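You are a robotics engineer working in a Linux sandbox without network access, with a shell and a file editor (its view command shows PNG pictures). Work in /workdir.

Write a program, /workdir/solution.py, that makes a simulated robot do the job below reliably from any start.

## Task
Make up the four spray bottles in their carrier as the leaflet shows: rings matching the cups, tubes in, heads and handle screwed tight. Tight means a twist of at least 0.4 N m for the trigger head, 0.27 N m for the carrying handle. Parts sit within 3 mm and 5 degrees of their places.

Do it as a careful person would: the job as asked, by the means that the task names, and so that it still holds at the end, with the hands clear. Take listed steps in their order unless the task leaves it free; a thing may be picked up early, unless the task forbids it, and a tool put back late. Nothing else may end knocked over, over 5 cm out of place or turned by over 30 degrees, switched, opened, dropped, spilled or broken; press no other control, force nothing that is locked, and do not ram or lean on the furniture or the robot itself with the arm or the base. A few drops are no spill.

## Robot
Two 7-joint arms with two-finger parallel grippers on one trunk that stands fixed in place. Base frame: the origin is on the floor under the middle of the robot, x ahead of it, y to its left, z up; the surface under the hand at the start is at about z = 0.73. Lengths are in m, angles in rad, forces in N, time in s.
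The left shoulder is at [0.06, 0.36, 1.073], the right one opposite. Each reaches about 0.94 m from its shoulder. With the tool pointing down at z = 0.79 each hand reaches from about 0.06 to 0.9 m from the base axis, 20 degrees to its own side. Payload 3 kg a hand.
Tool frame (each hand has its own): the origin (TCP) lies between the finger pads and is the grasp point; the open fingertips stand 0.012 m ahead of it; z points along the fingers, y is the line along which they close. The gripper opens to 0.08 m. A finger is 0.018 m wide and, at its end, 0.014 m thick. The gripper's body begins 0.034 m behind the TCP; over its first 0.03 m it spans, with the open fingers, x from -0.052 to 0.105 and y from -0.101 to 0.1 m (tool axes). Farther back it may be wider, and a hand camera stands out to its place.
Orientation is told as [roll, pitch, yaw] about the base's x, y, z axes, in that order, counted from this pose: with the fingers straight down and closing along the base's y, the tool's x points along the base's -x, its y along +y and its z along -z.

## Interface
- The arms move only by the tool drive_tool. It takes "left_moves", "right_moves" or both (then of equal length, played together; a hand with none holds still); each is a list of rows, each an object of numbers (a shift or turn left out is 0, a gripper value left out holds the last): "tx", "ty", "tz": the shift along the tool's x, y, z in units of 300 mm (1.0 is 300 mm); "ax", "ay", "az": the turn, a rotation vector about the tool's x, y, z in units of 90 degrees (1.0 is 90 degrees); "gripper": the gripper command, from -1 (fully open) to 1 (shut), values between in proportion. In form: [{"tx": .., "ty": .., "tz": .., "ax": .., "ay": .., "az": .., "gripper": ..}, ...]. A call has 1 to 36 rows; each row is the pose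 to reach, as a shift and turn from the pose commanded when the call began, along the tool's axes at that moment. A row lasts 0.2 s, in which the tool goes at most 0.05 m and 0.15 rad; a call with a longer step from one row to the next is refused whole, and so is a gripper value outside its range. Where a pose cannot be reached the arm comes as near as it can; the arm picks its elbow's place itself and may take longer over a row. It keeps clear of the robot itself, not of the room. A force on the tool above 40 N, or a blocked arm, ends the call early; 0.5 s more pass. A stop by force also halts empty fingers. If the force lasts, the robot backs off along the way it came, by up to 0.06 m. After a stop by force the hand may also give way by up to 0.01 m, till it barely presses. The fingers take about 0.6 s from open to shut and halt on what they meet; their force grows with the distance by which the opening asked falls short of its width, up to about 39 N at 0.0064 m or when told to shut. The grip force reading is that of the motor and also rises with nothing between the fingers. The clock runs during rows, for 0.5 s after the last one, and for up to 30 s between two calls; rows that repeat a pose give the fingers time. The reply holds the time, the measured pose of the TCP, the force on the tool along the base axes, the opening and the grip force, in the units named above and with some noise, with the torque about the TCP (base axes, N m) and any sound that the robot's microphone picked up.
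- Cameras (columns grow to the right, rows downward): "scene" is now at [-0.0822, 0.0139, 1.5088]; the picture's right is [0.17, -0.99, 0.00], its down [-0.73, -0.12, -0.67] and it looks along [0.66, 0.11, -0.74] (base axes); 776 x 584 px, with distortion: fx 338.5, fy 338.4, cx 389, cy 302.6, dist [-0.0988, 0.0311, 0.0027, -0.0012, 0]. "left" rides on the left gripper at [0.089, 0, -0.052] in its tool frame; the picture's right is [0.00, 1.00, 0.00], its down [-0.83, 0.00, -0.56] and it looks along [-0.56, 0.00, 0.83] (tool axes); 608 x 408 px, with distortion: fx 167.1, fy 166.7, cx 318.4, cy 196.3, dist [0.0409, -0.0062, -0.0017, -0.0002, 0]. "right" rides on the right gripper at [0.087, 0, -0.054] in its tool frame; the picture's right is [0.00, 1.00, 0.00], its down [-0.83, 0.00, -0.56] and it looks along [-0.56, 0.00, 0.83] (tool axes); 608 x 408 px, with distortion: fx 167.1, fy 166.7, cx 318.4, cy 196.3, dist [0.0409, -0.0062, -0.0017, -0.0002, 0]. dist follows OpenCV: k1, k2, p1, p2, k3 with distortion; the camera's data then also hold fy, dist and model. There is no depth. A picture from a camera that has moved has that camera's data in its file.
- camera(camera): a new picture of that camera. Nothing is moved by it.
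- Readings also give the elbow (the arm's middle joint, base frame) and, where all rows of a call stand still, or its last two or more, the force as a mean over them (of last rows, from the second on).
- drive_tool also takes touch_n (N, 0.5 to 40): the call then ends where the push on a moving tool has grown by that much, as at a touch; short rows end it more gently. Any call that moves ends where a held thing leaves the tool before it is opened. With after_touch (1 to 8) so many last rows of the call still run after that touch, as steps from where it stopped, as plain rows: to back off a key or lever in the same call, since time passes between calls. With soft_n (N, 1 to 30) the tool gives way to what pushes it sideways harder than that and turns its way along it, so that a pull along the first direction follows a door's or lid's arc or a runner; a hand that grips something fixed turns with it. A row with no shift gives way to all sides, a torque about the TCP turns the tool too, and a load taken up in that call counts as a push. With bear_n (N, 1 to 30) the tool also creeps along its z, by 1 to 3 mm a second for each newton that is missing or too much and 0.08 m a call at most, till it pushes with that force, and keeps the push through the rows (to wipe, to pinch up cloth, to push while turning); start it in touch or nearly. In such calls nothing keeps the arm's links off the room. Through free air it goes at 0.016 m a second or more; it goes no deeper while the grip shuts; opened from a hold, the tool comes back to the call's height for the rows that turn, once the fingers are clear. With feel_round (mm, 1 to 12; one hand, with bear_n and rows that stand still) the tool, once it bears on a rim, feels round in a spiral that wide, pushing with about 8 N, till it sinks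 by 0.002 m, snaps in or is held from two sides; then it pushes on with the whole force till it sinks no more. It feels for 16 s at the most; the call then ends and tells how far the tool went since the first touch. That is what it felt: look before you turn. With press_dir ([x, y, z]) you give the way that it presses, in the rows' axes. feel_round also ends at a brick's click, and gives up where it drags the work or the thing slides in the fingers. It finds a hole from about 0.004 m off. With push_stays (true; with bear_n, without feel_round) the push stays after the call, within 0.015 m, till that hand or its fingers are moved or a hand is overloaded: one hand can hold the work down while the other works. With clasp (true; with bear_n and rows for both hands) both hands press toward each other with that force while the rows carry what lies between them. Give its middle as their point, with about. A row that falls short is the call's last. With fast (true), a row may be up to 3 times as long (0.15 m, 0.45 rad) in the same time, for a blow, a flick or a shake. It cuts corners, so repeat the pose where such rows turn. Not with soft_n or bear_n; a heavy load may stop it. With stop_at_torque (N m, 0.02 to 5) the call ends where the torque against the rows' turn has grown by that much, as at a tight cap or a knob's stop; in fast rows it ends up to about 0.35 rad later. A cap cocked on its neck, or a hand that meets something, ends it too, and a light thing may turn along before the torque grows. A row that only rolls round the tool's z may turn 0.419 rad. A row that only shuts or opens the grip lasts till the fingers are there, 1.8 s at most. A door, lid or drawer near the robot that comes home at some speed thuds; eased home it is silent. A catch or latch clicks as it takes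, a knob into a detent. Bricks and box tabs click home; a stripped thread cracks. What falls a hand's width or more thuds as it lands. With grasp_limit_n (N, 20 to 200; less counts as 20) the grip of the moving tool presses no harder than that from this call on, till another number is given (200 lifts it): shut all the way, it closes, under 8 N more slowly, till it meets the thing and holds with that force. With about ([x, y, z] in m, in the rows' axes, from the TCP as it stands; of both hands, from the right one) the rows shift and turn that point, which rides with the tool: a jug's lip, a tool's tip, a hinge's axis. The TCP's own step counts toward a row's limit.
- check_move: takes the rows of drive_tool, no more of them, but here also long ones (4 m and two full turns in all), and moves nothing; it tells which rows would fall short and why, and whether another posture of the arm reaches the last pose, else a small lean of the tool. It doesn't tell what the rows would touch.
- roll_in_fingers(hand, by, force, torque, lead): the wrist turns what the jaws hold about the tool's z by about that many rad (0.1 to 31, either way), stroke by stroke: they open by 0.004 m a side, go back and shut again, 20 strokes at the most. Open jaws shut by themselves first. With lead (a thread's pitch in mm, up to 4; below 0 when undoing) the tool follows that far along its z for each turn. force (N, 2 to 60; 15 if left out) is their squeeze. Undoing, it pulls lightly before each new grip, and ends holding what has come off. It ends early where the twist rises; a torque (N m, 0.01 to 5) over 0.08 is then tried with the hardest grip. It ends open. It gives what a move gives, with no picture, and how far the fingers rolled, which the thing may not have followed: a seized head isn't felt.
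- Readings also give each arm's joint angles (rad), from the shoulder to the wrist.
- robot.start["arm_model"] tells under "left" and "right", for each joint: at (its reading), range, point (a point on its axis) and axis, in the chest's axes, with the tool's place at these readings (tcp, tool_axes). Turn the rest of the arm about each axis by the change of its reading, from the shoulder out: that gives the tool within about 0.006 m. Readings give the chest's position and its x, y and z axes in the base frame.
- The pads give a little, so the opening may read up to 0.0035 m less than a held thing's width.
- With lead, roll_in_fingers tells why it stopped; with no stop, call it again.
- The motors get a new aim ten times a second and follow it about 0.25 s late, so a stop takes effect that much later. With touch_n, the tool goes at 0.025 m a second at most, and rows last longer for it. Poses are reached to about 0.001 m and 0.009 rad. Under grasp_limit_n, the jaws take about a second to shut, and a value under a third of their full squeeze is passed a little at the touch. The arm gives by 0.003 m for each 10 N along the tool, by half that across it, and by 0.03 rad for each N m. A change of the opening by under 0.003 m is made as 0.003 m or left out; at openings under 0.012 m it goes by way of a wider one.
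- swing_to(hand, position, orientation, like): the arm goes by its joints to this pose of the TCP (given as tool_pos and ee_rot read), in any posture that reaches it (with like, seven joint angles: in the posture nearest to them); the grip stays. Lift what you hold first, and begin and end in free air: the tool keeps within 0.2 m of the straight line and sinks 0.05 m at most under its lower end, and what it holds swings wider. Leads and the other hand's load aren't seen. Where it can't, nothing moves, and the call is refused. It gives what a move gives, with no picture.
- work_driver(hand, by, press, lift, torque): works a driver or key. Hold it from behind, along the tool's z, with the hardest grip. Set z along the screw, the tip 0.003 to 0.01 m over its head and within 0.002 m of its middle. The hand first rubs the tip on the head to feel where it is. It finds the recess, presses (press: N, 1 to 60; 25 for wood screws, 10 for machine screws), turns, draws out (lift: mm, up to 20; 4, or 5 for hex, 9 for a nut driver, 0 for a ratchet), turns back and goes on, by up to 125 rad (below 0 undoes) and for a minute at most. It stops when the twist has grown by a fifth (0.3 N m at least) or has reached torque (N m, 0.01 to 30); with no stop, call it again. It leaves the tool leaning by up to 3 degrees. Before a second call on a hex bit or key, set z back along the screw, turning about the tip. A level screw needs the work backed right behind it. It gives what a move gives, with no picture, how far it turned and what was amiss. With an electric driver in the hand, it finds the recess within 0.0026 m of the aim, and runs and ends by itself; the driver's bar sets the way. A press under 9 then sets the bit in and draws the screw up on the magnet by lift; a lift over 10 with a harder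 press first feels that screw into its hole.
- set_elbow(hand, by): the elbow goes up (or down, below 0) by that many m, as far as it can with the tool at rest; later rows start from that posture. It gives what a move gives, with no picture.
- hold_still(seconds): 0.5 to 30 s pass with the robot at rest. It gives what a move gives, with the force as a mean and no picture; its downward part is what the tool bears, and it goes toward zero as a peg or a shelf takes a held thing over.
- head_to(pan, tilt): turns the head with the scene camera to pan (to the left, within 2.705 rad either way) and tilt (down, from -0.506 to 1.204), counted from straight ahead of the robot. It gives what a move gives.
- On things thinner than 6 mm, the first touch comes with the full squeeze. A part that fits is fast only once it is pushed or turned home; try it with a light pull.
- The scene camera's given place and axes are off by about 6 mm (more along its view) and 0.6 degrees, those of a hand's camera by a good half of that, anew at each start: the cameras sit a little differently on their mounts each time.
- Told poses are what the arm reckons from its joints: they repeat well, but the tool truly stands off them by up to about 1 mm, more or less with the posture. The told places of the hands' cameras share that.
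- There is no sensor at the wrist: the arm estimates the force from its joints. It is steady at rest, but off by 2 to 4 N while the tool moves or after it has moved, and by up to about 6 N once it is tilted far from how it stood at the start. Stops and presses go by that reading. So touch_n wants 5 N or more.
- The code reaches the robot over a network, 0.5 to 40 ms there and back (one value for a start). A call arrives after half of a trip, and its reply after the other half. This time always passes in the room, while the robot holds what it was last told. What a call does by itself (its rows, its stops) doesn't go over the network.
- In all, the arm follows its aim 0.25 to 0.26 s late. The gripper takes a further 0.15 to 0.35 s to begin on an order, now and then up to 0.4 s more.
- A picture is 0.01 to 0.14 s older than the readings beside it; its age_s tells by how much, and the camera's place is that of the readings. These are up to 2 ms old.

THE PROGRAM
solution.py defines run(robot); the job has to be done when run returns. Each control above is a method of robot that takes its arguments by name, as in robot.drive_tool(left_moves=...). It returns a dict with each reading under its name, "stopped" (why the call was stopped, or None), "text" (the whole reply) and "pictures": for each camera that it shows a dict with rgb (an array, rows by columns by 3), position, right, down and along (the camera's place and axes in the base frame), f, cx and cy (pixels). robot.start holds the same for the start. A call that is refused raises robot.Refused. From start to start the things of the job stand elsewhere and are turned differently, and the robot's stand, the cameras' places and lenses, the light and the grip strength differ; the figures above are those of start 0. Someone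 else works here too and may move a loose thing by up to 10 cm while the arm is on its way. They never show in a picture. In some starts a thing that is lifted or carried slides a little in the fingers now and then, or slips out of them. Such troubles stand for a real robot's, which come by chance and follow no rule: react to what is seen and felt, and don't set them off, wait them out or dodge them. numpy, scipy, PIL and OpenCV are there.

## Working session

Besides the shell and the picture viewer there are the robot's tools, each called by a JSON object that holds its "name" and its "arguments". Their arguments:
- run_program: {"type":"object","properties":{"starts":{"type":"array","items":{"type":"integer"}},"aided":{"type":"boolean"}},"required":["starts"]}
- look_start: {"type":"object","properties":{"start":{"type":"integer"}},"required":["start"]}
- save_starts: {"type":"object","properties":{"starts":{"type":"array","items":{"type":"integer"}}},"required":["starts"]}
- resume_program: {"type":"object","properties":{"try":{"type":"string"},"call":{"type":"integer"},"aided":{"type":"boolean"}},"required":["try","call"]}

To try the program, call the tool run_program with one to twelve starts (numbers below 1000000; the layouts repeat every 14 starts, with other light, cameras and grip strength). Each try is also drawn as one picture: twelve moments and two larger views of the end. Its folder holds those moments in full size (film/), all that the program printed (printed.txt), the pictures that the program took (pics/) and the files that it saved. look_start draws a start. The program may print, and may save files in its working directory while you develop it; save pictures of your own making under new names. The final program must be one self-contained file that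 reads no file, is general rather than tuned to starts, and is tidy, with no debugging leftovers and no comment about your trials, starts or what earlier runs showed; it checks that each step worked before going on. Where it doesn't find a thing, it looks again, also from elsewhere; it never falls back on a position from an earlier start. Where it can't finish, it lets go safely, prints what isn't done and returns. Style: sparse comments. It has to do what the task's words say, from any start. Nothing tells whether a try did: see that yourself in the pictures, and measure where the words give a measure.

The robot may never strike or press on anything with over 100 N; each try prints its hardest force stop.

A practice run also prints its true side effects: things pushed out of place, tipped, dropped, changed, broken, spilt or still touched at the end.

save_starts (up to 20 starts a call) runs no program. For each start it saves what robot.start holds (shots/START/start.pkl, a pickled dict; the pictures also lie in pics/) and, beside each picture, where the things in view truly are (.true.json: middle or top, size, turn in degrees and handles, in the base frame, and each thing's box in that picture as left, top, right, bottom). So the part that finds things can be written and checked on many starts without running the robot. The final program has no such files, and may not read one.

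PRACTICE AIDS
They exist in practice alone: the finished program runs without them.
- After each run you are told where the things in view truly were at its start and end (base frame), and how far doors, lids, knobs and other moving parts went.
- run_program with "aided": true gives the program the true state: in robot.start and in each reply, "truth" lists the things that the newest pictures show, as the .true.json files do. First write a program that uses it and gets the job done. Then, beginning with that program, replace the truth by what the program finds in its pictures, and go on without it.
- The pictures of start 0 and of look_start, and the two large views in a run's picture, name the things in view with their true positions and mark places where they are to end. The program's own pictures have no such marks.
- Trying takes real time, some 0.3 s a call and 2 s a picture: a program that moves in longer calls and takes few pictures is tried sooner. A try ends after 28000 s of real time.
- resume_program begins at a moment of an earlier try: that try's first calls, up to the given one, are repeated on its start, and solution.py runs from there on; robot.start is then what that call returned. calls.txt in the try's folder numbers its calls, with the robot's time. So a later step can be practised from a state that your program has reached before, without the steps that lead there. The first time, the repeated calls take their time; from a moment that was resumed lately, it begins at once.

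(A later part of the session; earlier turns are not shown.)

```bash
cd /workdir; cat dev/p5_world.py
```

```text
class Part:
    def __init__(self, kind, pose, state='loose'):
        self.kind, self.pose, self.state, self.done = kind, pose, state, set()

    @property
    def middle(self):
        return self.pose(self.kind.middle)

    @property
    def upright(self):
        return self.pose.z[2] > 0.7

    @property
    def thing(self):
        return self.pose, self.kind.solids


def within(points, bounds, margin=0.0):
    return np.all([(points[..., i] > lo - margin) & (points[..., i] < hi + margin) for i, (lo, hi) in enumerate(bounds)], 0)


def grid(xs, ys, z):
    return np.stack(np.meshgrid(xs, ys, [z], indexing='ij'), -1)[:, :, 0]


class World:
    """What stands where."""

    def __init__(self, station, colours):
        self.station, self.colours, self.leaflet, self.parts, self.care = station, colours, [], [], 1.0

    def cups(self, station=None):
        return [((station or self.station) * Pose(place), CUP[colour]) for place, colour in zip(CUP_PLACES, self.colours)]

    def things(self, but=()):
        fixed = [(self.station, FIXTURE)] + self.cups() + self.leaflet
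        return fixed + [part.thing for part in self.parts if part not in but]

    def count(self, kind):
        return sum(part.kind is kind for part in self.parts)

    def fitted(self, kind, place):
        return next((part for part in self.parts if part.kind is kind and part.state == 'fitted' and norm(flat(part.pose.p - place)) < .012), None)

    def under(self, part):
        """What the part is fitted to."""
        near = [thing for thing in self.cups() + [other.thing for other in self.parts if other is not part]
                if norm(flat(thing[0].p - part.pose.p)) < .01]
        return near + [(self.station, TRAY + STUD)]

    def ground(self, points, margin=0.0):
        return self.station.p[2] - BOARD_THICKNESS * ~within(self.station.inv()(points), BOARD, margin)

    def cast(self, view):
        """The camera's colour cast, told from the board's wood."""
        points = grid(np.arange(-.2, .11, .01), np.arange(-.42, .42, .01), 0).reshape(-1, 3)
        points = self.station(points[abs(points[:, :2]).max(1) > .12])
        c = np.log(sample(view.rgb, view.project(points[view.shows(points)])).clip(1, 255))
        return np.exp(np.median(c - c[:, 1:2], 0) + np.median(c[:, 1])) / [156, 130, 95]

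    def prepare(self, view):
        """Tells the view where it sees the bare board or desk, against which a clear bottle shows."""
        d, back = view.directions(), self.station.inv()
        eye, local = back(view.pose.p), d @ np.float32(back.R.T)
        on_board, on_desk = (within(eye + local * ((z - eye[2]) / np.minimum(local[..., 2:], -1e-3)), bounds, margin)
                             for z, bounds, margin in ((0, BOARD, -.002), (-BOARD_THICKNESS, DESK, -.004)))
        blocked = hidden(view.pose.p, view.pose.p + unit(d[::4, ::4].reshape(-1, 3)), view.blockers)
        blocked = cv2.resize(blocked.reshape(d[::4, ::4].shape[:2]).astype(np.uint8), d.shape[1::-1])
        free = cv2.dilate(blocked, np.ones((7, 7))) == 0
        view.telling = {'free': free, **dict.fromkeys(COLOURS, free), **dict.fromkeys(('clear', 'white', 'dark', 'black'), on_desk & free)}
        view.tint = np.where(on_board, .47, .27).astype(np.float32)
        return view


def find_carrier(view):
    """The carrier's rough place and the colours of its cups, or None."""
    places = grid(np.arange(.3, 1.0, .006), np.arange(-.4, .4, .006), BOARD_Z).reshape(-1, 1, 3)
    best = (0.0,)
    for yaw in np.arange(-40, 41, 10) * DEG:
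        rims = [view.project(places + (circle(.03, CUP_HEIGHT, 10) + place) @ rot(Z * yaw).T) for place in CUP_PLACES]
        fits = np.sqrt(np.clip([[sample(view.share(c), uv).mean(1) for c in COLOURS] for uv in rims], 0, 1))
        for order in permutations(range(4)):
            score = fits[range(4), order].mean(0)
            i = score.argmax()
            if score[i] > best[0]:
                best = score[i], Pose(places[i, 0], rot(Z * yaw)), [COLOURS[k] for k in order]
    return World(*best[1:]) if best[0] > .75 else None


def cup_sights(view, cups):
    return [(view, *cup, [other for other in cups if other is not cup]) for cup in cups]


def calibrate_scene(world, view):
    def sights(x):
        view.mount = x
        return cup_sights(view, world.cups()) + [(view, world.station, BOARD_TOP, [])]

    sigma = [.006, .006, .012, .01, .01, .01]
    x = fit(np.zeros(6), sigma, lambda x: sights(x)[:4], (10, 6, 3, 2))[0]
    view.mount = fit(x, sigma, sights, (5, 3, 2, 1.5), np.zeros(6))[0]
    return view.mount


def calibrate_hand(world, views, tool, gap):
    """The camera's mount and the carrier's place, from the cups in several views and the finger pads in the first."""
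    def station(x):
        return world.station.turned(Z * x[3]).shifted(x[:3])

    def sights(x, board=()):
        for view in views + [bare]:
            view.mount = x[4:]
        cups = world.cups(station(x))
        return ([s for view in views for s in cup_sights(view, cups)] + [(bare, tool, finger_pads, [])]
                + [(view, station(x), board, cups + [(station(x), FIXTURE)]) for view in views if board])

    bare, finger_pads = copy(views[0]), pads(gap)
    bare.blockers = ()
    sigma = [.012, .012, .001, .05, .004, .004, .008, .008, .008, .008]
    x = fit(np.zeros(10), sigma, sights, (14, 10, 7, 5, 3, 2))[0]
    x, agreement, _ = fit(x, sigma, lambda x: sights(x, BOARD_TOP), (3, 2, 1.5), np.zeros(10))
    sights(x)
    return x[4:], station(x), agreement


def find_leaflet(world, views):
    def place(x):
        return world.station * Pose([x[0], x[1], -BOARD_THICKNESS], rot(Z * x[2]) @ rot(Y * x[3]))

    def frame(inset):
        y, z = .21 - inset, .302 - inset
        corners = vec([0, y, inset], [0, y, z], [0, -y, z], [0, -y, inset], [0, y, inset])
        return np.vstack([np.linspace(a, b, 12) for a, b in zip(corners, corners[1:])])

    places = grid(np.arange(.1, .35, .006), np.arange(-.3, .3, .006), 0).reshape(-1, 1, 3)
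    light, best = np.log(cv2.GaussianBlur(views[0].rgb[..., 1], (0, 0), .6) + 4), (-1.0,)
    for yaw in np.arange(-27, 28, 3) * DEG:
        inside, outside = (sample(light, views[0].project(places @ world.station.R.T + place([0, 0, yaw, 26 * DEG])(frame(m))))
                           for m in (.004, -.008))
        score = np.clip(inside - outside, -.3, .3).mean(1)
        best = max(best, (score.max(), *places[score.argmax(), 0, :2], yaw))
    if best[0] < .12:
        return []
    x = fit([*best[1:], 26 * DEG], [.01, .01, .03, .05], lambda x: [(v, place(x), LEAFLET, []) for v in views], (6, 4, 3, 2))[0]
    return [(place(x), LEAFLET), (place(x * [1, 1, 1, 0]), LEAFLET_FOOT)]


def probes(solids, rest):
    """Points in and beside a resting part, each with the colour to test there and a weight."""
    found, around = [], circle(1, 0, 8)
    for s in solids:
        if s.bore:
            inner = circle((s.bore[0] + s.verts[:, 0].max()) / 2, s.middle[2], 10)
        else:
            inner = s.spread(max(.008, s.radius / 2.5))
            inner = s.middle + (inner - s.middle) * np.maximum(.6, 1 - .005 / np.linalg.norm(inner - s.middle, axis=1))[:, None]
            inner = inner[np.linspace(0, len(inner) - 1, min(len(inner), 8 + int(200 * s.radius))).astype(int)]
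        corners = rest(s.verts)
        outer = corners[np.argmax(corners @ around.T + 1e-6 * corners[:, 2:], 0)] + .009 * around
        outer = outer[np.min([o.distance(rest.inv()(outer)) for o in solids], 0) > .005]
        weight = s.radius ** 1.5 / sum(o.radius ** 1.5 for o in solids)
        found += [(p, s.colour, weight / len(inner)) for p in rest(inner)] + [(p, s.colour, -.05 * weight) for p in outer]
    return found


class Search:
    """Finds parts that rest on the desk, from several views at once."""
    STEP, PAD, PROBES = .003, 45, {}

    def __init__(self, world, views):
        self.world, self.views = world, views
        corners = world.station(box((-.26, .36), (-.6, .63), [0]))
        lo, counts = corners.min(0) - self.PAD * self.STEP, 3 * ((np.ptp(corners, axis=0) / self.STEP + 2 * self.PAD) // 3 + 1)
        self.cells = grid(*(lo[i] + self.STEP * np.arange(counts[i]) for i in (0, 1)), 0)
        self.cells[..., 2] = world.ground(self.cells)
        self.pixels, self.evidence, self.layers = {}, {}, {}
        self.covers, self.taken = [{} for _ in views], []
        for thing in world.things():
            self.cover(*thing)

    def cover(self, pose, solids):
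        """Marks what a known thing hides and explains."""
        for view, masks in zip(self.views, self.covers):
            for s in solids:
                view.paint(masks.setdefault(s.colour or 'any', np.zeros(view.rgb.shape[:2], np.uint8)), pose, s, 1)
        for s in solids:
            corners = pose(s.middle + .85 * (s.verts - s.middle))
            cells = ((corners - self.cells[0, 0])[:, 1::-1] / self.STEP).round().astype(np.int32)
            if s.colour != 'any':
                self.taken.append((cv2.convexHull(cells), corners[:, 2].min() - BOARD_Z, corners[:, 2].max() - BOARD_Z))

    def witness(self, colour):
        """For each view, the log likelihood of the colour times its weight, and the weight."""
        if colour not in self.evidence:
            self.evidence[colour] = []
            for view, masks in zip(self.views, self.covers):
                share, covered = view.share(colour), np.any(list(masks.values()), 0)
                alike = {'clear': masks, 'new': (), 'white': (colour, 'any', 'clear'), 'dark': (colour, 'any', 'clear')}.get(colour, (colour, 'any'))
                explained = np.any([m for c, m in masks.items() if c in alike], 0)
                weight = np.float32(view.telling[colour] * np.where(covered, share * ~explained, 1))
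                self.evidence[colour].append(np.dstack([np.log(share + .3) * weight, weight]))
        return self.evidence[colour]

    def pixels_of(self, points):
        return [np.where(((points - v.pose.p) @ v.pose.z > .02)[..., None], v.project(points), -1e7).astype(np.float32) for v in self.views]

    def likelihood(self, colour, pixels):
        total = sum(cv2.remap(e, uv, None, cv2.INTER_LINEAR) for e, uv in zip(self.witness(colour), pixels))
        return np.exp((total[..., 0] - .2) / (total[..., 1] + .3)) - .3

    def layer(self, colour, height):
        if height not in self.pixels:
            self.pixels[height] = self.pixels_of(cv2.resize(self.cells, None, fx=1 / 3, fy=1 / 3) + Z * height)
        if (colour, height) not in self.layers:
            self.layers[colour, height] = self.likelihood(colour, (cv2.resize(uv, self.cells.shape[1::-1]) for uv in self.pixels[height]))
            for outline, low, high in self.taken:
                if low < height < high:
                    cv2.fillConvexPoly(self.layers[colour, height], outline, -.3)
        return self.layers[colour, height]

    def candidates(self, kind):
        """The best place for each way to rest, best first."""
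        if kind not in self.PROBES:
            self.PROBES[kind] = [probes(kind.solids, rest) for rest in kind.rests]
        pad, found = self.PAD, []
        places = self.cells[pad:-pad, pad:-pad]
        rows, columns = places.shape[:2]
        for rest, marks in zip(kind.rests, self.PROBES[kind]):
            score = np.zeros((rows, columns), np.float32)
            for p, colour, weight in marks:
                i, j = pad + np.round(p[:2] / self.STEP).astype(int)
                step = .006 if p[2] < .03 else .012
                layer = self.layer(colour, round(step * round(p[2] / step), 3))
                score = cv2.scaleAdd(layer[i:i + rows, j:j + columns], weight, score)
            at = np.unravel_index(score.argmax(), score.shape)
            found.append((float(score[at]), rest.shifted(places[at])))
        return sorted(found, key=lambda f: -f[0])

    def flanks(self, p, R):
        """How well the sides of bottles in these poses meet edges."""
        radii, heights = np.transpose([(.0268, z) for z in np.linspace(.01, .09, 6)] + [(.0195, .107), (.0115, .133), (.0115, .146)])
        axis, total = p[:, None] + (heights[:, None] - BOTTLE.middle[2]) * R[:, None, :, 2], 0
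        for view in self.views:
            out = radii[:, None] * unit(np.cross(R[:, None, :, 2], axis - view.pose.p))
            for side in (1, -1):
                uv = view.project(axis + side * out)
                n = unit(uv - view.project(axis))
                across = np.dstack([n ** 2, n[..., 0] * n[..., 1], np.ones(uv.shape[:2])])
                found = cv2.remap(view.edges, uv.astype(np.float32), None, cv2.INTER_LINEAR)
                total = total + np.c_[(found * across)[..., :3].sum((1, 2)), found[..., 3].sum(1)]
        return total[:, 0] / (total[:, 1] + 20)

    def strays(self, kind):
        """Likely poses of any tilt and height, best first, climbed to from random ones."""
        marks = [mark for mark in probes(plain(kind, 'new'), Pose()) if mark[2] > 0]
        points, colours, weights = (np.array(column) for column in zip(*marks))
        cores = np.array([(*c, -s.distance(c[None])[0]) for s in kind.solids for z in (-.25, 0, .25)
                          for c in [(s.low + s.high) / 2 + Z * z * (s.high - s.low)]])
        known = cKDTree(np.vstack([pose(s.skin[np.hypot(*s.skin[:, :2].T) > (s.bore or [-1])[0]]) for pose, solids in self.world.things() for s in solids]))
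        points, random = points - kind.middle, np.random.default_rng(0)

        def scores(p, R):
            places = p[:, None] + points @ R.transpose(0, 2, 1)
            score = sum(self.likelihood(c, self.pixels_of(places[:, colours == c])) @ weights[colours == c] for c in set(colours))
            inside = cores[:, 3] - known.query(p[:, None] + (cores[:, :3] - kind.middle) @ R.transpose(0, 2, 1), distance_upper_bound=.03)[0]
            sunk = np.maximum(inside.max(1) - .002, self.world.ground(p) - places[..., 2].min(1)).clip(0)
            unseen = hidden(self.views[0].pose.p, p, self.world.leaflet[:1]) | ~within(self.world.station.inv()(p), DESK, .01)
            return score - 30 * sunk - 3 * unseen + (4 * self.flanks(p, R) if kind is BOTTLE else 0)

        heights, lead = np.arange(.006, .13, .012).round(3), min(set(colours))
        volume = np.array([cv2.GaussianBlur(self.layer(lead, height), (0, 0), 1) for height in heights])
        k, i, j = np.unravel_index(random.choice(np.argsort(-volume, axis=None)[:6000], 30000), volume.shape)
        R = Rotation.random(len(k), 0).as_matrix()
        p = self.cells[i, j] + heights[k, None] * Z - np.einsum('nij,nj->ni', R, random.choice(points[colours == lead], len(k)))
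        score = np.concatenate(list(map(scores, np.split(p, 10), np.split(R, 10))))
        keep = np.argsort(-score)[:400]
        p, R, score = p[keep], R[keep], score[keep]
        for spread in np.geomspace(1, .15, 120):
            near = p + random.normal(0, .007 * spread, p.shape)
            turned = Rotation.from_rotvec(random.normal(0, .2 * spread, p.shape)).as_matrix() @ R
            new = scores(near, turned)
            better = new > score
            p[better], R[better], score[better] = near[better], turned[better], new[better]
        return [(score[i], Pose(p[i] - R[i] @ kind.middle, R[i])) for i in np.argsort(-score)]

    def best(self, kind, state, phantoms=()):
        """The likeliest part of that kind, its score, and the share of its outline that agrees."""
        self.evidence, self.layers = {}, {}
        poses, count, spacing = (self.strays(kind), 30, .012) if state == 'stray' else (self.candidates(kind), 4, .03)
        known, tried, found = [part.pose for part in [*self.world.parts, *phantoms] if part.kind is kind], [], []
        for score, pose in poses:
            if len(tried) < count and all(kind.distance(pose, other) > spacing for other in tried + known):
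                tried.append(pose)
                part = Part(kind, pose, state)
                part.pose, agreement = refine(self.world, part, self.views)
                found.append((part, score, agreement * all(kind.distance(part.pose, other) > .008 for other in known)))
        return max(found, key=lambda f: f[2] + .3 * f[1] if state == 'stray' else f[1] * (f[2] + .3), default=(None, 0, 0))


def refine(world, part, views, solids=None, shift=.006, tilt=None, reaches=(6, 4, 3, 2, 1.5)):
    """A part's pose fitted to the views, and the share of its outline that agrees."""
    uneven = np.ptp(world.ground(part.pose(part.kind.skin[::5]) + box((-.006, .006), (-.006, .006), [0])[:, None])) > 0
    if part.state == 'stray':
        rise, usual, solids = shift, .15, solids or plain(part.kind)
    elif part.upright and part.kind not in RINGS.values():
        rise, usual = .004 if uneven else .001, .01
    else:
        rise, usual = (.004, .03 if part.kind is BOTTLE else .25) if uneven else (.001, .03 if part.kind is BOTTLE else .1)
    tilt = min(usual, tilt or usual)
    others = [(pose, [s for s in pieces if s.colour != 'clear']) for pose, pieces in world.things([part])
              if norm((pose.p - part.middle)[:2]) < .3 or pose is world.station]

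    def pose(x):
        return part.pose.turned(x[3:], part.middle).shifted(x[:3])

    x, agreement, _ = fit(np.zeros(6), [shift, shift, rise, tilt, tilt, .15],
                          lambda x: [(view, pose(x), solids or part.kind.solids, others) for view in views], reaches)
    return pose(x), agreement


def whiteness(world, tube_, views):
    """From 0 to 1, how white the top of a fitted tube is in all the views that show it; an empty neck has the same outline."""
    points, things = tube_.pose(np.r_[circle(.002, .154, 6), circle(.0085, .141, 12)]), world.things() + [(tube_.pose, TUBE.solids[3:])]
    shown = [(view, points[view.shows(points) & ~hidden(view.pose.p, points, things)]) for view in views]
    shares = [sample(view.share('white'), view.project(seen)).mean() for view, seen in shown if len(seen) > len(points) / 2]
    return np.exp(np.log(np.clip(shares or [1], .05, 1)).mean())


def verify(world, part, views, shift, tilt=None, reaches=(6, 4, 3, 2, 1.5)):
    """As refine, by colours and by plain edges too, since pale parts may not stand out."""
    shown = part.kind.top if part.state == 'fitted' else slice(None)
    (one, by_colour), (other, by_edges) = (refine(world, part, views, solids[shown], shift, tilt, reaches)
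                                           for solids in (part.kind.solids, plain(part.kind)))
    return one if by_colour > .5 else other, (by_colour + by_edges) / 2


def settle(world, part, views):
    """As verify, but a tube is also tried end for end and moved along its axis, which look much the same."""
    start, found = part.pose, []
    for flip, slide in product((0, np.pi), (0, .007, -.007, .014, -.014)) if part.kind is TUBE else [(0, 0)]:
        part.pose = start.turned(start.R[:, 0] * flip, start(part.kind.middle)).shifted(start.z * slide)
        pose, agreement = verify(world, part, views, .005, None, (8, 5, 3, 2, 1.5))
        seen = sum(len(contour(view, pose, plain(part.kind), world.things([part]))[0]) for view in views)
        found.append((agreement * seen, pose, agreement))
    return max(found, key=lambda f: f[0])[1:]


def is_gone(world, part, view):
    """Whether the view shows a part's place well, but not the part."""
    points = contour(view, *part.thing, world.things([part]))[0]
    return len(points) > 50 and norm(part.middle - view.pose.p) < .35 and verify(world, part, [view], .002, .02, (4, 2))[1] < .27


@lru_cache(None)
def plain(kind, cue=None):
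    """A part's solids with another cue than colour for the pale ones: by default, any edge."""
    return [s if s.colour in COLOURS else Solid(s.verts, cue or 'any ' + s.colour, s.bore) for s in kind.solids]


def tube_swing(view, tool, hold):
    """A held tube swings along the line of sight, so that only the end of its shaft tells how far."""
    swings = np.arange(-14, 14, .25) * DEG
    tips = tool([rot(Y * swing) @ (hold.p + .002 * X) for swing in swings])
    light = np.log(8 + sample(cv2.GaussianBlur(view.rgb, (0, 0), .7), view.project(tips)).clip(0))
    step = light[6:] - light[:-6]
    change = np.linalg.norm(step - .7 * step.mean(1, keepdims=True), axis=1)
    first = np.argmax(change > .1)
    return swings[3 + first + change[first:first + 5].argmax()] if first else 0.0


def refine_hold(view, tool, kind, hold):
    """How a part lies in the fingers, where it can slide, swing and roll between the pads, and the share that agrees."""
    by_bar = kind is HANDLE and abs(hold.R[1, 0]) < .5
    sigma = vec(.003, .0004, .003, .008, .01 if kind is TUBE else .08, .008, .05)

    def pose(x):
        return Pose(x[:3], rot(x[3:6])) * hold.turned(hold.R[:, 0 if by_bar else 2] * x[6], 0 * X if by_bar else None)

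    def attempt(x, z, swing, roll, reaches, spread=sigma):
        x, agreement, _ = fit(vec(x, 0, z, 0, swing, 0, roll), spread, lambda x: [(view, tool * pose(x), plain(kind), [])], reaches, np.zeros(7))
        return agreement - .025 * min(norm(x / sigma), 4 + norm(x / spread)), pose(x), agreement

    swings = (0,) if kind is TUBE else (0, .07, -.07)
    slides, rolls = ((0, .003, -.003), (0, .04, -.04, .08, -.08)) if by_bar else ((0,), (0,))
    tries = [attempt(0, 0, 0, 0, (7, 5, 3, 2, 1.5))] + [attempt(*start, (3, 2, 1.5)) for start in product(slides, (0, .003), swings, rolls)]
    if max(found[2] for found in tries) < .72:
        rolls, down = (0,) if kind.round or by_bar else (0, .3, -.3), -tool.R[2, ::2]
        slides = [(0, 0), (0, .007), (.006, 0), (-.006, 0), .012 * down, .018 * down]
        tries += [attempt(x, z, 3.5 * swing, roll, (9, 7, 5, 3, 2, 1.5), sigma * (3, 1, 3, 2, 3, 2, 5))
                  for (x, z), swing, roll in product(slides, swings, rolls)]
    _, found, agreement = max(tries, key=lambda found: found[0])
    if kind is TUBE and abs(hold.z[2]) > .7:
        found = Pose(R=rot(Y * tube_swing(view, tool, found))) * found
    return found, agreement


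def refine_marks(view, marks, others):
    """The common shift of some things from where they are thought to be, and the share that agrees."""
    def sights(x):
        moved = [(pose.shifted(x), solids) for pose, solids in marks]
        return [(view, *mark, others + [m for m in moved if m is not mark]) for mark in moved]

    return fit(np.zeros(3), [.002, .002, .0005], sights, (5, 3, 2, 1.5))[:2]
```

```bash
cd /workdir; cat dev/p6_plan.py
```

```text
def pieces(gap, kind=None, hold=None):
    """What moves with the tool: each solid with its pose in the tool, its margin, and whether it may touch the work."""
    found = [(s, None, .004, False) for s in PALM] + [(s, None, .008, False) for s in WRIST]
    found += [(s, None, .002, True) for s in fingers(round(gap, 3))]
    return found + [(s, hold, .002, True) for s in (kind.solids if kind else [])]


class Room:
    """All that a hand may run into; work are the solids that its fingers and its load may touch."""
    FAR = .03

    def __init__(self, world, work=(), but=(), extra=()):
        def points(things):
            return np.vstack([np.zeros((0, 3))] + [pose(s.skin) for pose, solids in things for s in solids])

        def is_work(pose, solid):
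            return any(solid in solids and norm(pose.p - p.p) < 1e-9 for p, solids in work)

        rest = points([(pose, [s for s in solids if not is_work(pose, s)]) for pose, solids in world.things(but) + list(extra)])
        self.world, self.points = world, np.vstack([rest, points(work)])
        self.clouds = [(cloud, cKDTree(cloud, 64, False, balanced_tree=False)) for cloud in (self.points, rest)]
        self.tree = self.clouds[0][1]

    def clearance(self, pose, body, chain=None, q=None, enough=-1.0):
        """The least room left beyond the margins, up to FAR; ends early once that is under enough."""
        least, wall, care = self.FAR, self.world.station.inv(), self.world.care
        if q is not None:
            middles, radii = chain.balls(q)
            room = np.minimum(self.tree.query(middles, distance_upper_bound=.15)[0], middles[:, 2] - BOARD_Z)
            least = min(least, (np.minimum(room, wall(middles)[:, 1] - DESK[1][0]) - radii).min() - .008 * care)
        for solid, place, margin, touches in body:
            if least < enough:
                break
            frame, reach = pose * place if place else pose, max(least, 0) + margin
            corners = frame(solid.verts)
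            if corners[:, 2].min() < BOARD_Z + .04 and not place:
                least = min(least, (corners[:, 2] - self.world.ground(corners, .003)).min() - (.001 if touches else margin) * care)
            least = min(least, wall(corners)[:, 1].min() - DESK[1][0] - .015 * care)
            points, tree = self.clouds[touches]
            points = frame.inv()(points[tree.query_ball_point(frame(solid.middle), solid.radius + reach, return_sorted=False)])
            points = points[np.all((points > solid.low - reach) & (points < solid.high + reach), 1)]
            if len(points):
                least = min(least, solid.distance(points).min() - margin * care)
        return least


def backed(pose, by):
    return pose.shifted(-pose.z * by)


def tilt(pose):
    return angle(pose.z, -Z)


def room_along(hand, room, stops, q):
    """The least clearance at the (pose, body) stops, which lie near posture q; negative if one is out of reach."""
    qs, ok = hand.chain.solve([pose for pose, _ in stops], q, 8)
    if not ok.all() or np.isinf(hand.chain.strain(qs)).any():
        return -1.0
    least = room.FAR
    for (pose, body), q in zip(stops, qs):
        least = min(least, room.clearance(pose, body, hand.chain, q, 0.0))
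        if least < 0:
            break
    return least


def reluctance(hand, pose):
    """The cost of reaching across to the other side, and of going where the hand has failed before."""
    across = -hand.sign * pose.p[1]
    failures = sum(norm(pose.p - other.p) < .1 and abs(pose.R - other.R).max() < .2 for other in hand.shunned)
    return 2 * max(0, across) + 6 * max(0, across - .1) + 1.2 * failures


def cheapest(hand, room, poses, costs, stops, limit=np.inf, count=1):
    """The best of the poses as (cost, index, posture); stops(i) is what must be clear for each."""
    usable = [i for i, pose in enumerate(poses) if costs[i] < limit and pose.z[2] < .1
              and norm(pose.p - .207 * pose.z - hand.chain.shoulder) < .8]
    if not usable:
        return []
    qs, strain = hand.chain.postures([poses[i] for i in usable])
    found, total = [], strain + [costs[i] + reluctance(hand, poses[i]) for i in usable]
    for k in np.argsort(total):
        if total[k] >= (found[count - 1][0] if len(found) >= count else limit):
            break
        least = room_along(hand, room, stops(usable[k]), qs[k])
        if least >= 0:
            found.append((total[k] + .6 * np.exp(-least / .004), usable[k], qs[k]))
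            found.sort(key=lambda f: f[0])
    return found[:count]


LEVERS = vec(.7, .7, .3, .5, .25, .3, .12)


def route(hand, room, body, start, goal, floor):
    """Steps (pose, posture, clearance) from one (pose, posture) to another, lifted over what is in the way; or None."""
    (a, qa), (b, qb), chain = start, goal, hand.chain
    n = int(max(norm(b.p - a.p) / .02, abs(qb - qa).max() / .12)) + 2
    share = np.linspace(0, 1, n + 1)[:, None]
    qs, ps = qa + share * (qb - qa), a.p + share * (b.p - a.p)
    Rs = chain.forward(qs)[1]
    Rs[0], Rs[-1] = a.R, b.R
    ends = [(end, min(room.clearance(end, body), .02)) for end in (a, b)]

    def wanted(pose):
        return min([.02] + [c - .001 + .25 * norm(pose.p - end.p) for end, c in ends])

    def clear(pose):
        return room.clearance(pose, body, enough=wanted(pose)) >= wanted(pose)

    z = np.maximum(ps[:, 2], floor)
    for i in range(1, n):
        while not clear(Pose(level(ps[i], z[i]), Rs[i])):
            z[i] += .012
            if z[i] > 1.3:
                return None
    lifted = np.where(z > ps[:, 2], z, 0)
    z = np.maximum(z, np.max([lifted, np.roll(lifted, 1), np.roll(lifted, -1)], 0))
    z = np.maximum(z, np.minimum(np.maximum.accumulate(z), np.maximum.accumulate(z[::-1])[::-1]))
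    corners = [(a, qa)] + [(Pose(level(p, h), R), q) for p, h, R, q in zip(ps, z, Rs, qs)] + [(b, qb)]
    path, seeds = [a], [qa]
    for (p0, _), (p1, q) in zip(corners, corners[1:]):
        count = int(np.ceil(max(norm(p1.p - p0.p) / .025, abs(p1.R - p0.R).max() / .3) - 1e-6))
        path += [p0.toward(p1, (k + 1) / count) for k in range(count)]
        seeds += [q] * count
    qs, ok = chain.solve(path, np.array(seeds))
    if not ok[1:].all() or np.isinf(chain.strain(qs[1:])).any() or abs(np.diff(qs, axis=0)).max() > .7:
        return None
    steps = [(pose, q, room.clearance(pose, body, chain, q)) for pose, q in zip(path, qs)]
    if all(c >= min(wanted(pose) - .002, .002) for pose, _, c in steps[1:]):
        return steps


def wander(hand, room, body, start, goal, seed):
    """A route found by two random trees of postures that grow toward each other, with its corners cut; or None."""
    chain, random = hand.chain, np.random.default_rng(seed)
    trees = [[[(pose, q, room.clearance(pose, body, chain, q))]] for pose, q in (start, goal)]
    ends = [tree[0][0] for tree in trees]

    def step(pose, q):
        wanted = min([.012] + [c - .001 + .1 * norm(pose.p - end.p) for end, _, c in ends])
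        clearance = room.clearance(pose, body, chain, q, wanted)
        return clearance >= wanted and pose.p[0] > min(.3, start[0].p[0], goal[0].p[0]) - .02 and (pose, q, clearance)

    def reach(a, b, most=None):
        """The steps from posture a toward b as far as they are clear, and whether they get there."""
        qs = np.linspace(a, b, int(norm((b - a) * LEVERS) / .02) + 2)[1:]
        steps = list(takewhile(bool, map(step, chain.poses(qs[:most]), qs)))
        return steps, len(steps) == len(qs)

    def grow(tree, target, most=None):
        branch = min(tree, key=lambda branch: norm((branch[-1][1] - target) * LEVERS))
        steps, there = reach(branch[-1][1], target, most)
        tree += [branch + steps[:i + 1] for i in range(len(steps))[::-4]][::-1]
        return branch + steps, there

    low, high = chain.range[:, 0] + .1, chain.range[:, 1] - .1
    low[3] = .8
    for turn in range(500):
        target = random.normal(start[1] + random.random() * (goal[1] - start[1]), .5).clip(low, high) * (1, 1, 0, 1, 1, 1, 1)
        mine, _ = grow(trees[turn % 2], target, 12)
        theirs, met = grow(trees[1 - turn % 2], mine[-1][1])
        if met:
            steps = (mine + theirs[-2::-1])[::-1 if turn % 2 else 1]
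            for _ in range(30):
                i, j = sorted(random.choice(len(steps), 2, False))
                cut, there = reach(steps[i][1], steps[j][1])
                steps = steps[:i + 1] + cut + steps[j + 1:] if there else steps
            return steps + ends[1:]


def routes(hand, room, body, start, goal, floor):
    """The direct route, high if it can be, then some by way of other places, then any."""
    yield from (route(hand, room, body, start, goal, z) for z in sorted({floor, 0}, reverse=True))
    (a, qa), (b, qb) = start, goal
    for p in ((a.p + b.p) / 2, a.p, b.p):
        for share in (1, 0):
            seed = qa + share * (qb - qa)
            via = Pose(p + .12 * unit(flat(hand.chain.shoulder - p)) + .07 * Z, hand.chain.poses([seed])[0].R)
            (q,), (ok,) = hand.chain.solve([via], seed, 20)
            if ok and room.clearance(via, body, hand.chain, q) > .008:
                first = route(hand, room, body, start, (via, q), 0)
                second = first and route(hand, room, body, (via, q), goal, 0)
                yield second and first + second[1:]
    yield from (wander(hand, room, body, start, goal, seed) for seed in range(3))


def swings(hand, room, body, steps, drift):
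    """The steps at which the arm has to swing back to its planned posture, from which its elbow drifts; None if it can't keep clear."""
    chain, q, found = hand.chain, hand.joints, []
    least = min(room.clearance(hand.pose, (), chain, q), 0)

    def fine(q, pose, planned, clearance):
        return (abs(q - planned).max() < max(1.2, abs(hand.joints - steps[0][1]).max() + .3) and chain.strain(q) < chain.strain(planned) + .8
                and room.clearance(pose, (), chain, q) > min(least, clearance) - .002)

    def can_swing(q, pose, planned, clearance):
        qs = np.linspace(q, planned, 3 + int(5 * abs(q - planned).max()))[1:-1]
        return all(room.clearance(p, body) > min(.008, clearance - .002 + 2 * norm(p.p - pose.p)) and room.clearance(p, (), chain, q) > least - .002
                   for p, q in zip(chain.poses(qs), qs))

    while True:
        at = found[-1] if found else 0
        ahead = [(q, *step) for q, step in zip(chain.track([step[0] for step in steps[at:]], q), steps[at:])]
        good = ahead[:1] + list(takewhile(lambda state: fine(*state), ahead[1:]))
        drifts = [abs(state[0] - state[2]).max() for state in good]
        if len(good) == len(ahead) and drifts[-1] < drift:
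            return found
        last = next((i for i in range(len(good))[::-1] if .1 < drifts[i] and can_swing(*good[i])), None)
        if last is None:
            return found if len(good) == len(ahead) else None
        found.append(at + last)
        q = good[last][2]


def arm_things(hand, pose, q, gap):
    """One arm, as something for the other to keep clear of."""
    return [(pose, PALM + WRIST + fingers(round(gap, 3)))] + [(Pose(c), ball(r + .01)) for c, r in zip(*hand.chain.balls(q))]


STAND_OFF, LOOK_BACK = .06, .03
LIFTS = {TUBE: .075, HANDLE: .05}


class Seat:
    """Where a part is to go, how far above that it enters, and what it touches there.

    A round seat takes it at any turn; others are places to lay it down. It is home if it touches within play of its height."""

    def __init__(self, pose, entry, work=(), round_=True, marks=(), play=(-.006, .0045)):
        self.pose, self.entry, self.hover, self.play = pose, entry, entry + .012, play
        self.work, self.round, self.marks = list(work), round_, list(marks)

    def stops(self, tool, kind, hold, opening):
        empty, laden, above = pieces(opening), pieces(opening, kind, hold), tool.shifted(Z * self.hover)
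        tool = tool if self.round else tool.shifted(Z * .004)
        return [(tool, laden), (above, laden), (backed(above, LOOK_BACK), laden), (backed(tool, .03), empty), (backed(tool, STAND_OFF), empty)]


class Pick:
    def __init__(self, cost, hand, part, grip, variant, q):
        self.cost, self.hand, self.part, self.grip, self.variant, self.q = cost, hand, part, grip, variant, q

    @property
    def tool(self):
        return self.part.pose * self.variant


def lift_of(part):
    return LIFTS.get(part.kind, .03) if part.upright else .03


def approach(pose, grip, lift):
    body = pieces(grip.opening)
    return [(p, body) for p in (pose, backed(pose, grip.stand_off / 2), backed(pose, grip.stand_off), pose.shifted(Z * lift))]


def plan_picks(hand, part, grip, room, limit=np.inf, count=1, lift=None):
    poses, lift = [part.pose * variant for variant in grip.variants], lift_of(part) if lift is None else lift
    costs = [grip.cost + tilt(pose) if tilt(pose) < 1.0 or part.upright else np.inf for pose in poses]
    return [Pick(cost, hand, part, grip, grip.variants[i], q)
            for cost, i, q in cheapest(hand, room, poses, costs, lambda i: approach(poses[i], grip, lift), limit, count)]


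def plan_place(hand, kind, hold, opening, seat, room, limit=np.inf):
    """The best tool pose for putting a held part on the seat, as (cost, pose, posture)."""
    poses = [(seat.pose * hold.inv()).turned(Z * yaw, seat.pose.p) for yaw in np.arange(0, 360 if seat.round else 1, 15) * DEG]
    costs = [.6 * tilt(pose) for pose in poses]
    if kind is HANDLE:
        around = [part.thing for part in room.world.parts if part.kind is not HANDLE]
        costs = [cost + hidden(pose(LENS.p), seat.pose(circle(.012, 0, 8)), around).mean() for cost, pose in zip(costs, poses)]
    found = cheapest(hand, room, poses, costs, lambda i: seat.stops(poses[i], kind, hold, opening), limit)
    return found and (found[0][0], poses[found[0][1]], found[0][2])


def plan_transfer(world, hands, parts, seat):
    """The easiest pick from which one of the parts can go straight to the seat, or None."""
    best, limit, places = None, np.inf, {}
    there = Room(world, seat.work, but=parts if len(parts) == 1 else ())
    rooms = [Room(world, [part.thing]) for part in parts]
    for grip in sorted(GRIPS[parts[0].kind], key=lambda g: g.cost + abs(g.lean) * DEG):
        least = .6 * tilt(seat.pose * grip.pose)
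        for hand in hands:
            for part, here in zip(parts, rooms):
                if grip.cost + least >= limit or not places.get((hand, grip), True):
                    continue
                for pick in plan_picks(hand, part, grip, here, limit - least):
                    if (hand, grip) not in places:
                        places[hand, grip] = plan_place(hand, part.kind, grip.pose.inv(), grip.opening, seat, there, limit)
                    if places[hand, grip] and pick.cost + places[hand, grip][0] < limit:
                        best, limit = pick, pick.cost + places[hand, grip][0]
    return best


def free_spots(world, room):
    """Places on the board, far apart, with the most room around them first."""
    spots = world.station(grid(np.arange(-.15, .06, .02), np.arange(-.34, .35, .02), 0).reshape(-1, 3))
    standing = room.points[room.points[:, 2] > BOARD_Z + .002]
    low, high = (cKDTree(standing[standing[:, 2] > BOARD_Z + z, :2]).query(spots[:, :2])[0] for z in (0, .04))
    found = []
    for i in np.argsort(-np.minimum(low, .09) - .5 * np.minimum(high, .15) + .1 * np.maximum(0, .42 - spots[:, 0])):
        if all(norm(spots[i] - spot) > .07 for spot in found):
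            found.append(spots[i])
    return found[:6]


def plan_shift(world, hands, part, seat):
    """A pick, and a place to lay the part from where it can go to the seat, or None."""
    kind, here = part.kind, Room(world, [part.thing])
    room, there = Room(world, but=[part]), Room(world, seat.work, but=[part])
    picks = sorted((pick for hand in hands for grip in GRIPS[kind] + MAKESHIFT.get(kind, [])
                    for pick in plan_picks(hand, part, grip, here)), key=lambda pick: pick.cost)[:8]
    fitting = {hand: [grip for grip in GRIPS[kind] if picks and grip.cost <= .2
                      and plan_place(hand, kind, grip.pose.inv(), grip.opening, seat, there)] for hand in hands}
    for spot in free_spots(world, room):
        rests, onward = [rest.shifted(spot) for rest in kind.rests if rest.z[2] < .7 or kind not in (HEAD, TUBE, HANDLE)], {}
        for hand in hands:
            options = [(rest, grip, rest * variant) for rest in rests for grip in fitting[hand] for variant in grip.variants[::2]
                       if (rest.R @ variant.z)[2] < -.94]
            poses = [pose for _, _, pose in options]
            for cost, i, _ in cheapest(hand, room, poses, list(map(tilt, poses)), lambda i: approach(poses[i], options[i][1], .03), count=14):
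                onward[options[i][0]] = min(cost, onward.get(options[i][0], np.inf))
        plans = []
        for pick in picks:
            options = [(Seat(rest, .01, round_=False), cost, variant) for rest, cost in onward.items() for variant in pick.grip.variants]
            poses = [place.pose * variant for place, _, variant in options]
            costs = [pick.cost + cost + tilt(pose) for (_, cost, _), pose in zip(options, poses)]
            for cost, i, _ in cheapest(pick.hand, room, poses, costs, lambda i: options[i][0].stops(
                    poses[i], kind, options[i][2].inv(), pick.grip.opening), min([np.inf] + [plan[0] for plan in plans])):
                plans.append((cost, pick, Seat(poses[i] * pick.grip.pose.inv(), .01, round_=False)))
        if plans:
            return min(plans, key=lambda plan: plan[0])[1:]


def shoves(part, size):
    """Ways to move a lying part, as the point to push and the steps: straight on, or round the other end if it is long."""
    for turn in np.arange(0, 360, 30) * DEG:
        yield part.middle, [Pose(heading(bearing(part.pose.z) + turn) * s) for s in np.arange(0, .045 * size + .02, .015)]
    ends = part.pose([.01 * Z, (2 * part.kind.middle[2] - .02) * Z])
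    for (point, pivot), side in product(permutations(ends) if part.kind in (TUBE, HANDLE) else (), (1, -1)):
        yield point, [Pose().turned(Z * side * a, pivot) for a in np.arange(0, .45 * size + .1, .1)]


def plan_strokes(hands, room, part, point, steps):
    """Where shut fingertips can be set down behind the point and go along with the steps, each as (cost, hand, pose, posture)."""
    skin, way = part.pose(part.kind.skin[::2]), unit(steps[1](point) - point)
    floor = room.world.ground(np.array([step(point - back * way) for step in steps for back in (0, .03)])).max() + .002

    def behind(tool):
        return list(takewhile(lambda pose: min(finger.distance(pose.inv()(skin)).min() for finger in fingers(0.0)) > .003,
                              (tool.shifted(-way * s) for s in np.arange(.2, 0, -.004))))[-1]

    def stops(i):
        return [(pose, pieces(0.0)) for pose in [step * starts[i] for step in steps] + [backed(starts[i], s) for s in (.025, .05)]]

    starts = [behind(Pose(level(point, floor + tip_depth(lean)), rot(Z * (bearing(way) + yaw * DEG)) @ rot(Y * lean * DEG) @ DOWN))
              for yaw in range(0, 360, 45) for lean in both_ways(0, 20, 40)]
    return [(cost, hand, starts[i], q) for hand in hands for cost, i, q in cheapest(hand, room, starts, list(map(tilt, starts)), stops)]


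def plan_push(world, hands, part):
    """A stroke that shoves a lying part to where it can be taken, as (hand, poses, first posture), or None."""
    kind, skin, room = part.kind, part.pose(part.kind.skin[::3]), Room(world, but=[part])
    near = [(pose.inv(), s) for pose, solids in world.things([part]) for s in solids if norm(pose(s.middle) - part.middle) < s.radius + .3]

    def depth(points):
        return max([0, (world.ground(points) - points[:, 2]).max()] + [-s.distance(back(points)).min() for back, s in near])

    for size in (1, 2, 3):
        plans = []
        for point, steps in shoves(part, size):
            moved = Part(kind, steps[-1] * part.pose)
            if depth(np.vstack([step(skin) for step in steps])) < depth(skin) + .009 and within(world.station.inv()(steps[-1](skin)), DESK, -.02).all():
                there, strokes = Room(world, [moved.thing], [part]), plan_strokes(hands, room, part, point, steps)
                pick = strokes and next((pick for grip in GRIPS[kind] + MAKESHIFT.get(kind, []) for hand in hands
                                         for pick in plan_picks(hand, moved, grip, there)), None)
                plans += [(cost + pick.cost, hand, [step * start for step in steps], q) for cost, hand, start, q in strokes if pick]
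        if plans:
            return min(plans, key=lambda plan: plan[0])[1:]


SWEEP = 10 * DEG


def sweep(hand, room, tool, q, body, axis):
    """The postures, by whole steps of turn about the upright through axis, to which the tool can go from here."""
    found = {0: q}
    for way in (1, -1):
        for step in range(way, 34 * way, way):
            pose = tool.turned(Z * step * SWEEP, axis)
            q, ok = hand.chain.solve([pose], found[step - way], 6)
            if not ok[0] or hand.chain.strain(q[0]) > 1.8 or room.clearance(pose, body, hand.chain, q[0], 0) < 0:
                break
            found[step] = q[0]
    return found


def plan_turns(world, hand, part, grips):
    """The picks by which a standing part can be turned, each with its sweep."""
    here, around, found = Room(world, [part.thing]), Room(world, world.under(part), but=[part]), []
    for grip in sorted(grips, key=lambda g: tilt(g.pose)):
        if tilt(grip.pose) > .01 and any(len(steps) > 22 for _, steps in found):
            break
        for pick in plan_picks(hand, part, grip, here, lift=0):
            found.append((pick, sweep(hand, around, pick.tool, pick.q, pieces(grip.opening, part.kind, grip.pose.inv()), part.pose.p)))
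    return found


TWIST = 25 * DEG


def plan_tightening(world, hands, bottle, head):
    """Yields ways to tighten a head: a pick that steadies the bottle, and one on the head as it then has to stand."""
    bottle.pose = Pose(level(head.pose.p, bottle.pose.p[2]), world.station.R)
    room, side = Room(world, [bottle.thing], but=[head]), np.sign(world.station.inv()(head.pose.p)[1])
    holders = [pick for hand in hands for grip in STEADYING for pick in plan_picks(hand, bottle, grip, room, lift=0)]
    stands = [Part(HEAD, Pose(head.pose.p, R)) for R in all_round(UPRIGHT, 36)]
    skins = np.array([stand.pose(HEAD.skin[::4]) for stand in stands])
    for holder in sorted(holders, key=lambda pick: pick.cost - .4 * pick.hand.sign * (side - pick.tool.z[1])):
        other, = (hand for hand in hands if hand is not holder.hand)
        back = backed(holder.tool, holder.grip.stand_off)
        way_in = [holder.tool] + [back.shifted(Z * up) for up in np.arange(0, .13, .02)]
        gaps = np.min([solid.distance(pose.inv()(skins.reshape(-1, 3))).reshape(len(stands), -1).min(1)
                       for pose in way_in for solid in PALM + fingers(holder.grip.opening)], 0)
        free = [stand for i, stand in enumerate(stands) if gaps[np.arange(i - 3, i + 1)].min() > .005]
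        beside, found = Room(world, world.under(head), [head], arm_things(holder.hand, holder.tool, holder.q, .053)), []
        for grip in sorted(FLATS, key=lambda g: abs(g.lean)):
            poses, laden = [stand.pose * grip.pose for stand in free], pieces(grip.opening, HEAD, grip.pose.inv())
            for cost, i, q in cheapest(other, beside, poses, [.5 * tilt(grip.pose)] * len(poses), lambda i: [
                    (poses[i].turned(-Z * turn, head.pose.p), laden) for turn in (TWIST + 5 * DEG, 0)] + approach(poses[i], grip, 0),
                    min([np.inf] + [pick.cost for pick in found])):
                found.append(Pick(cost, other, free[i], grip, grip.pose, q))
        if found:
            yield holder, found[-1]
```

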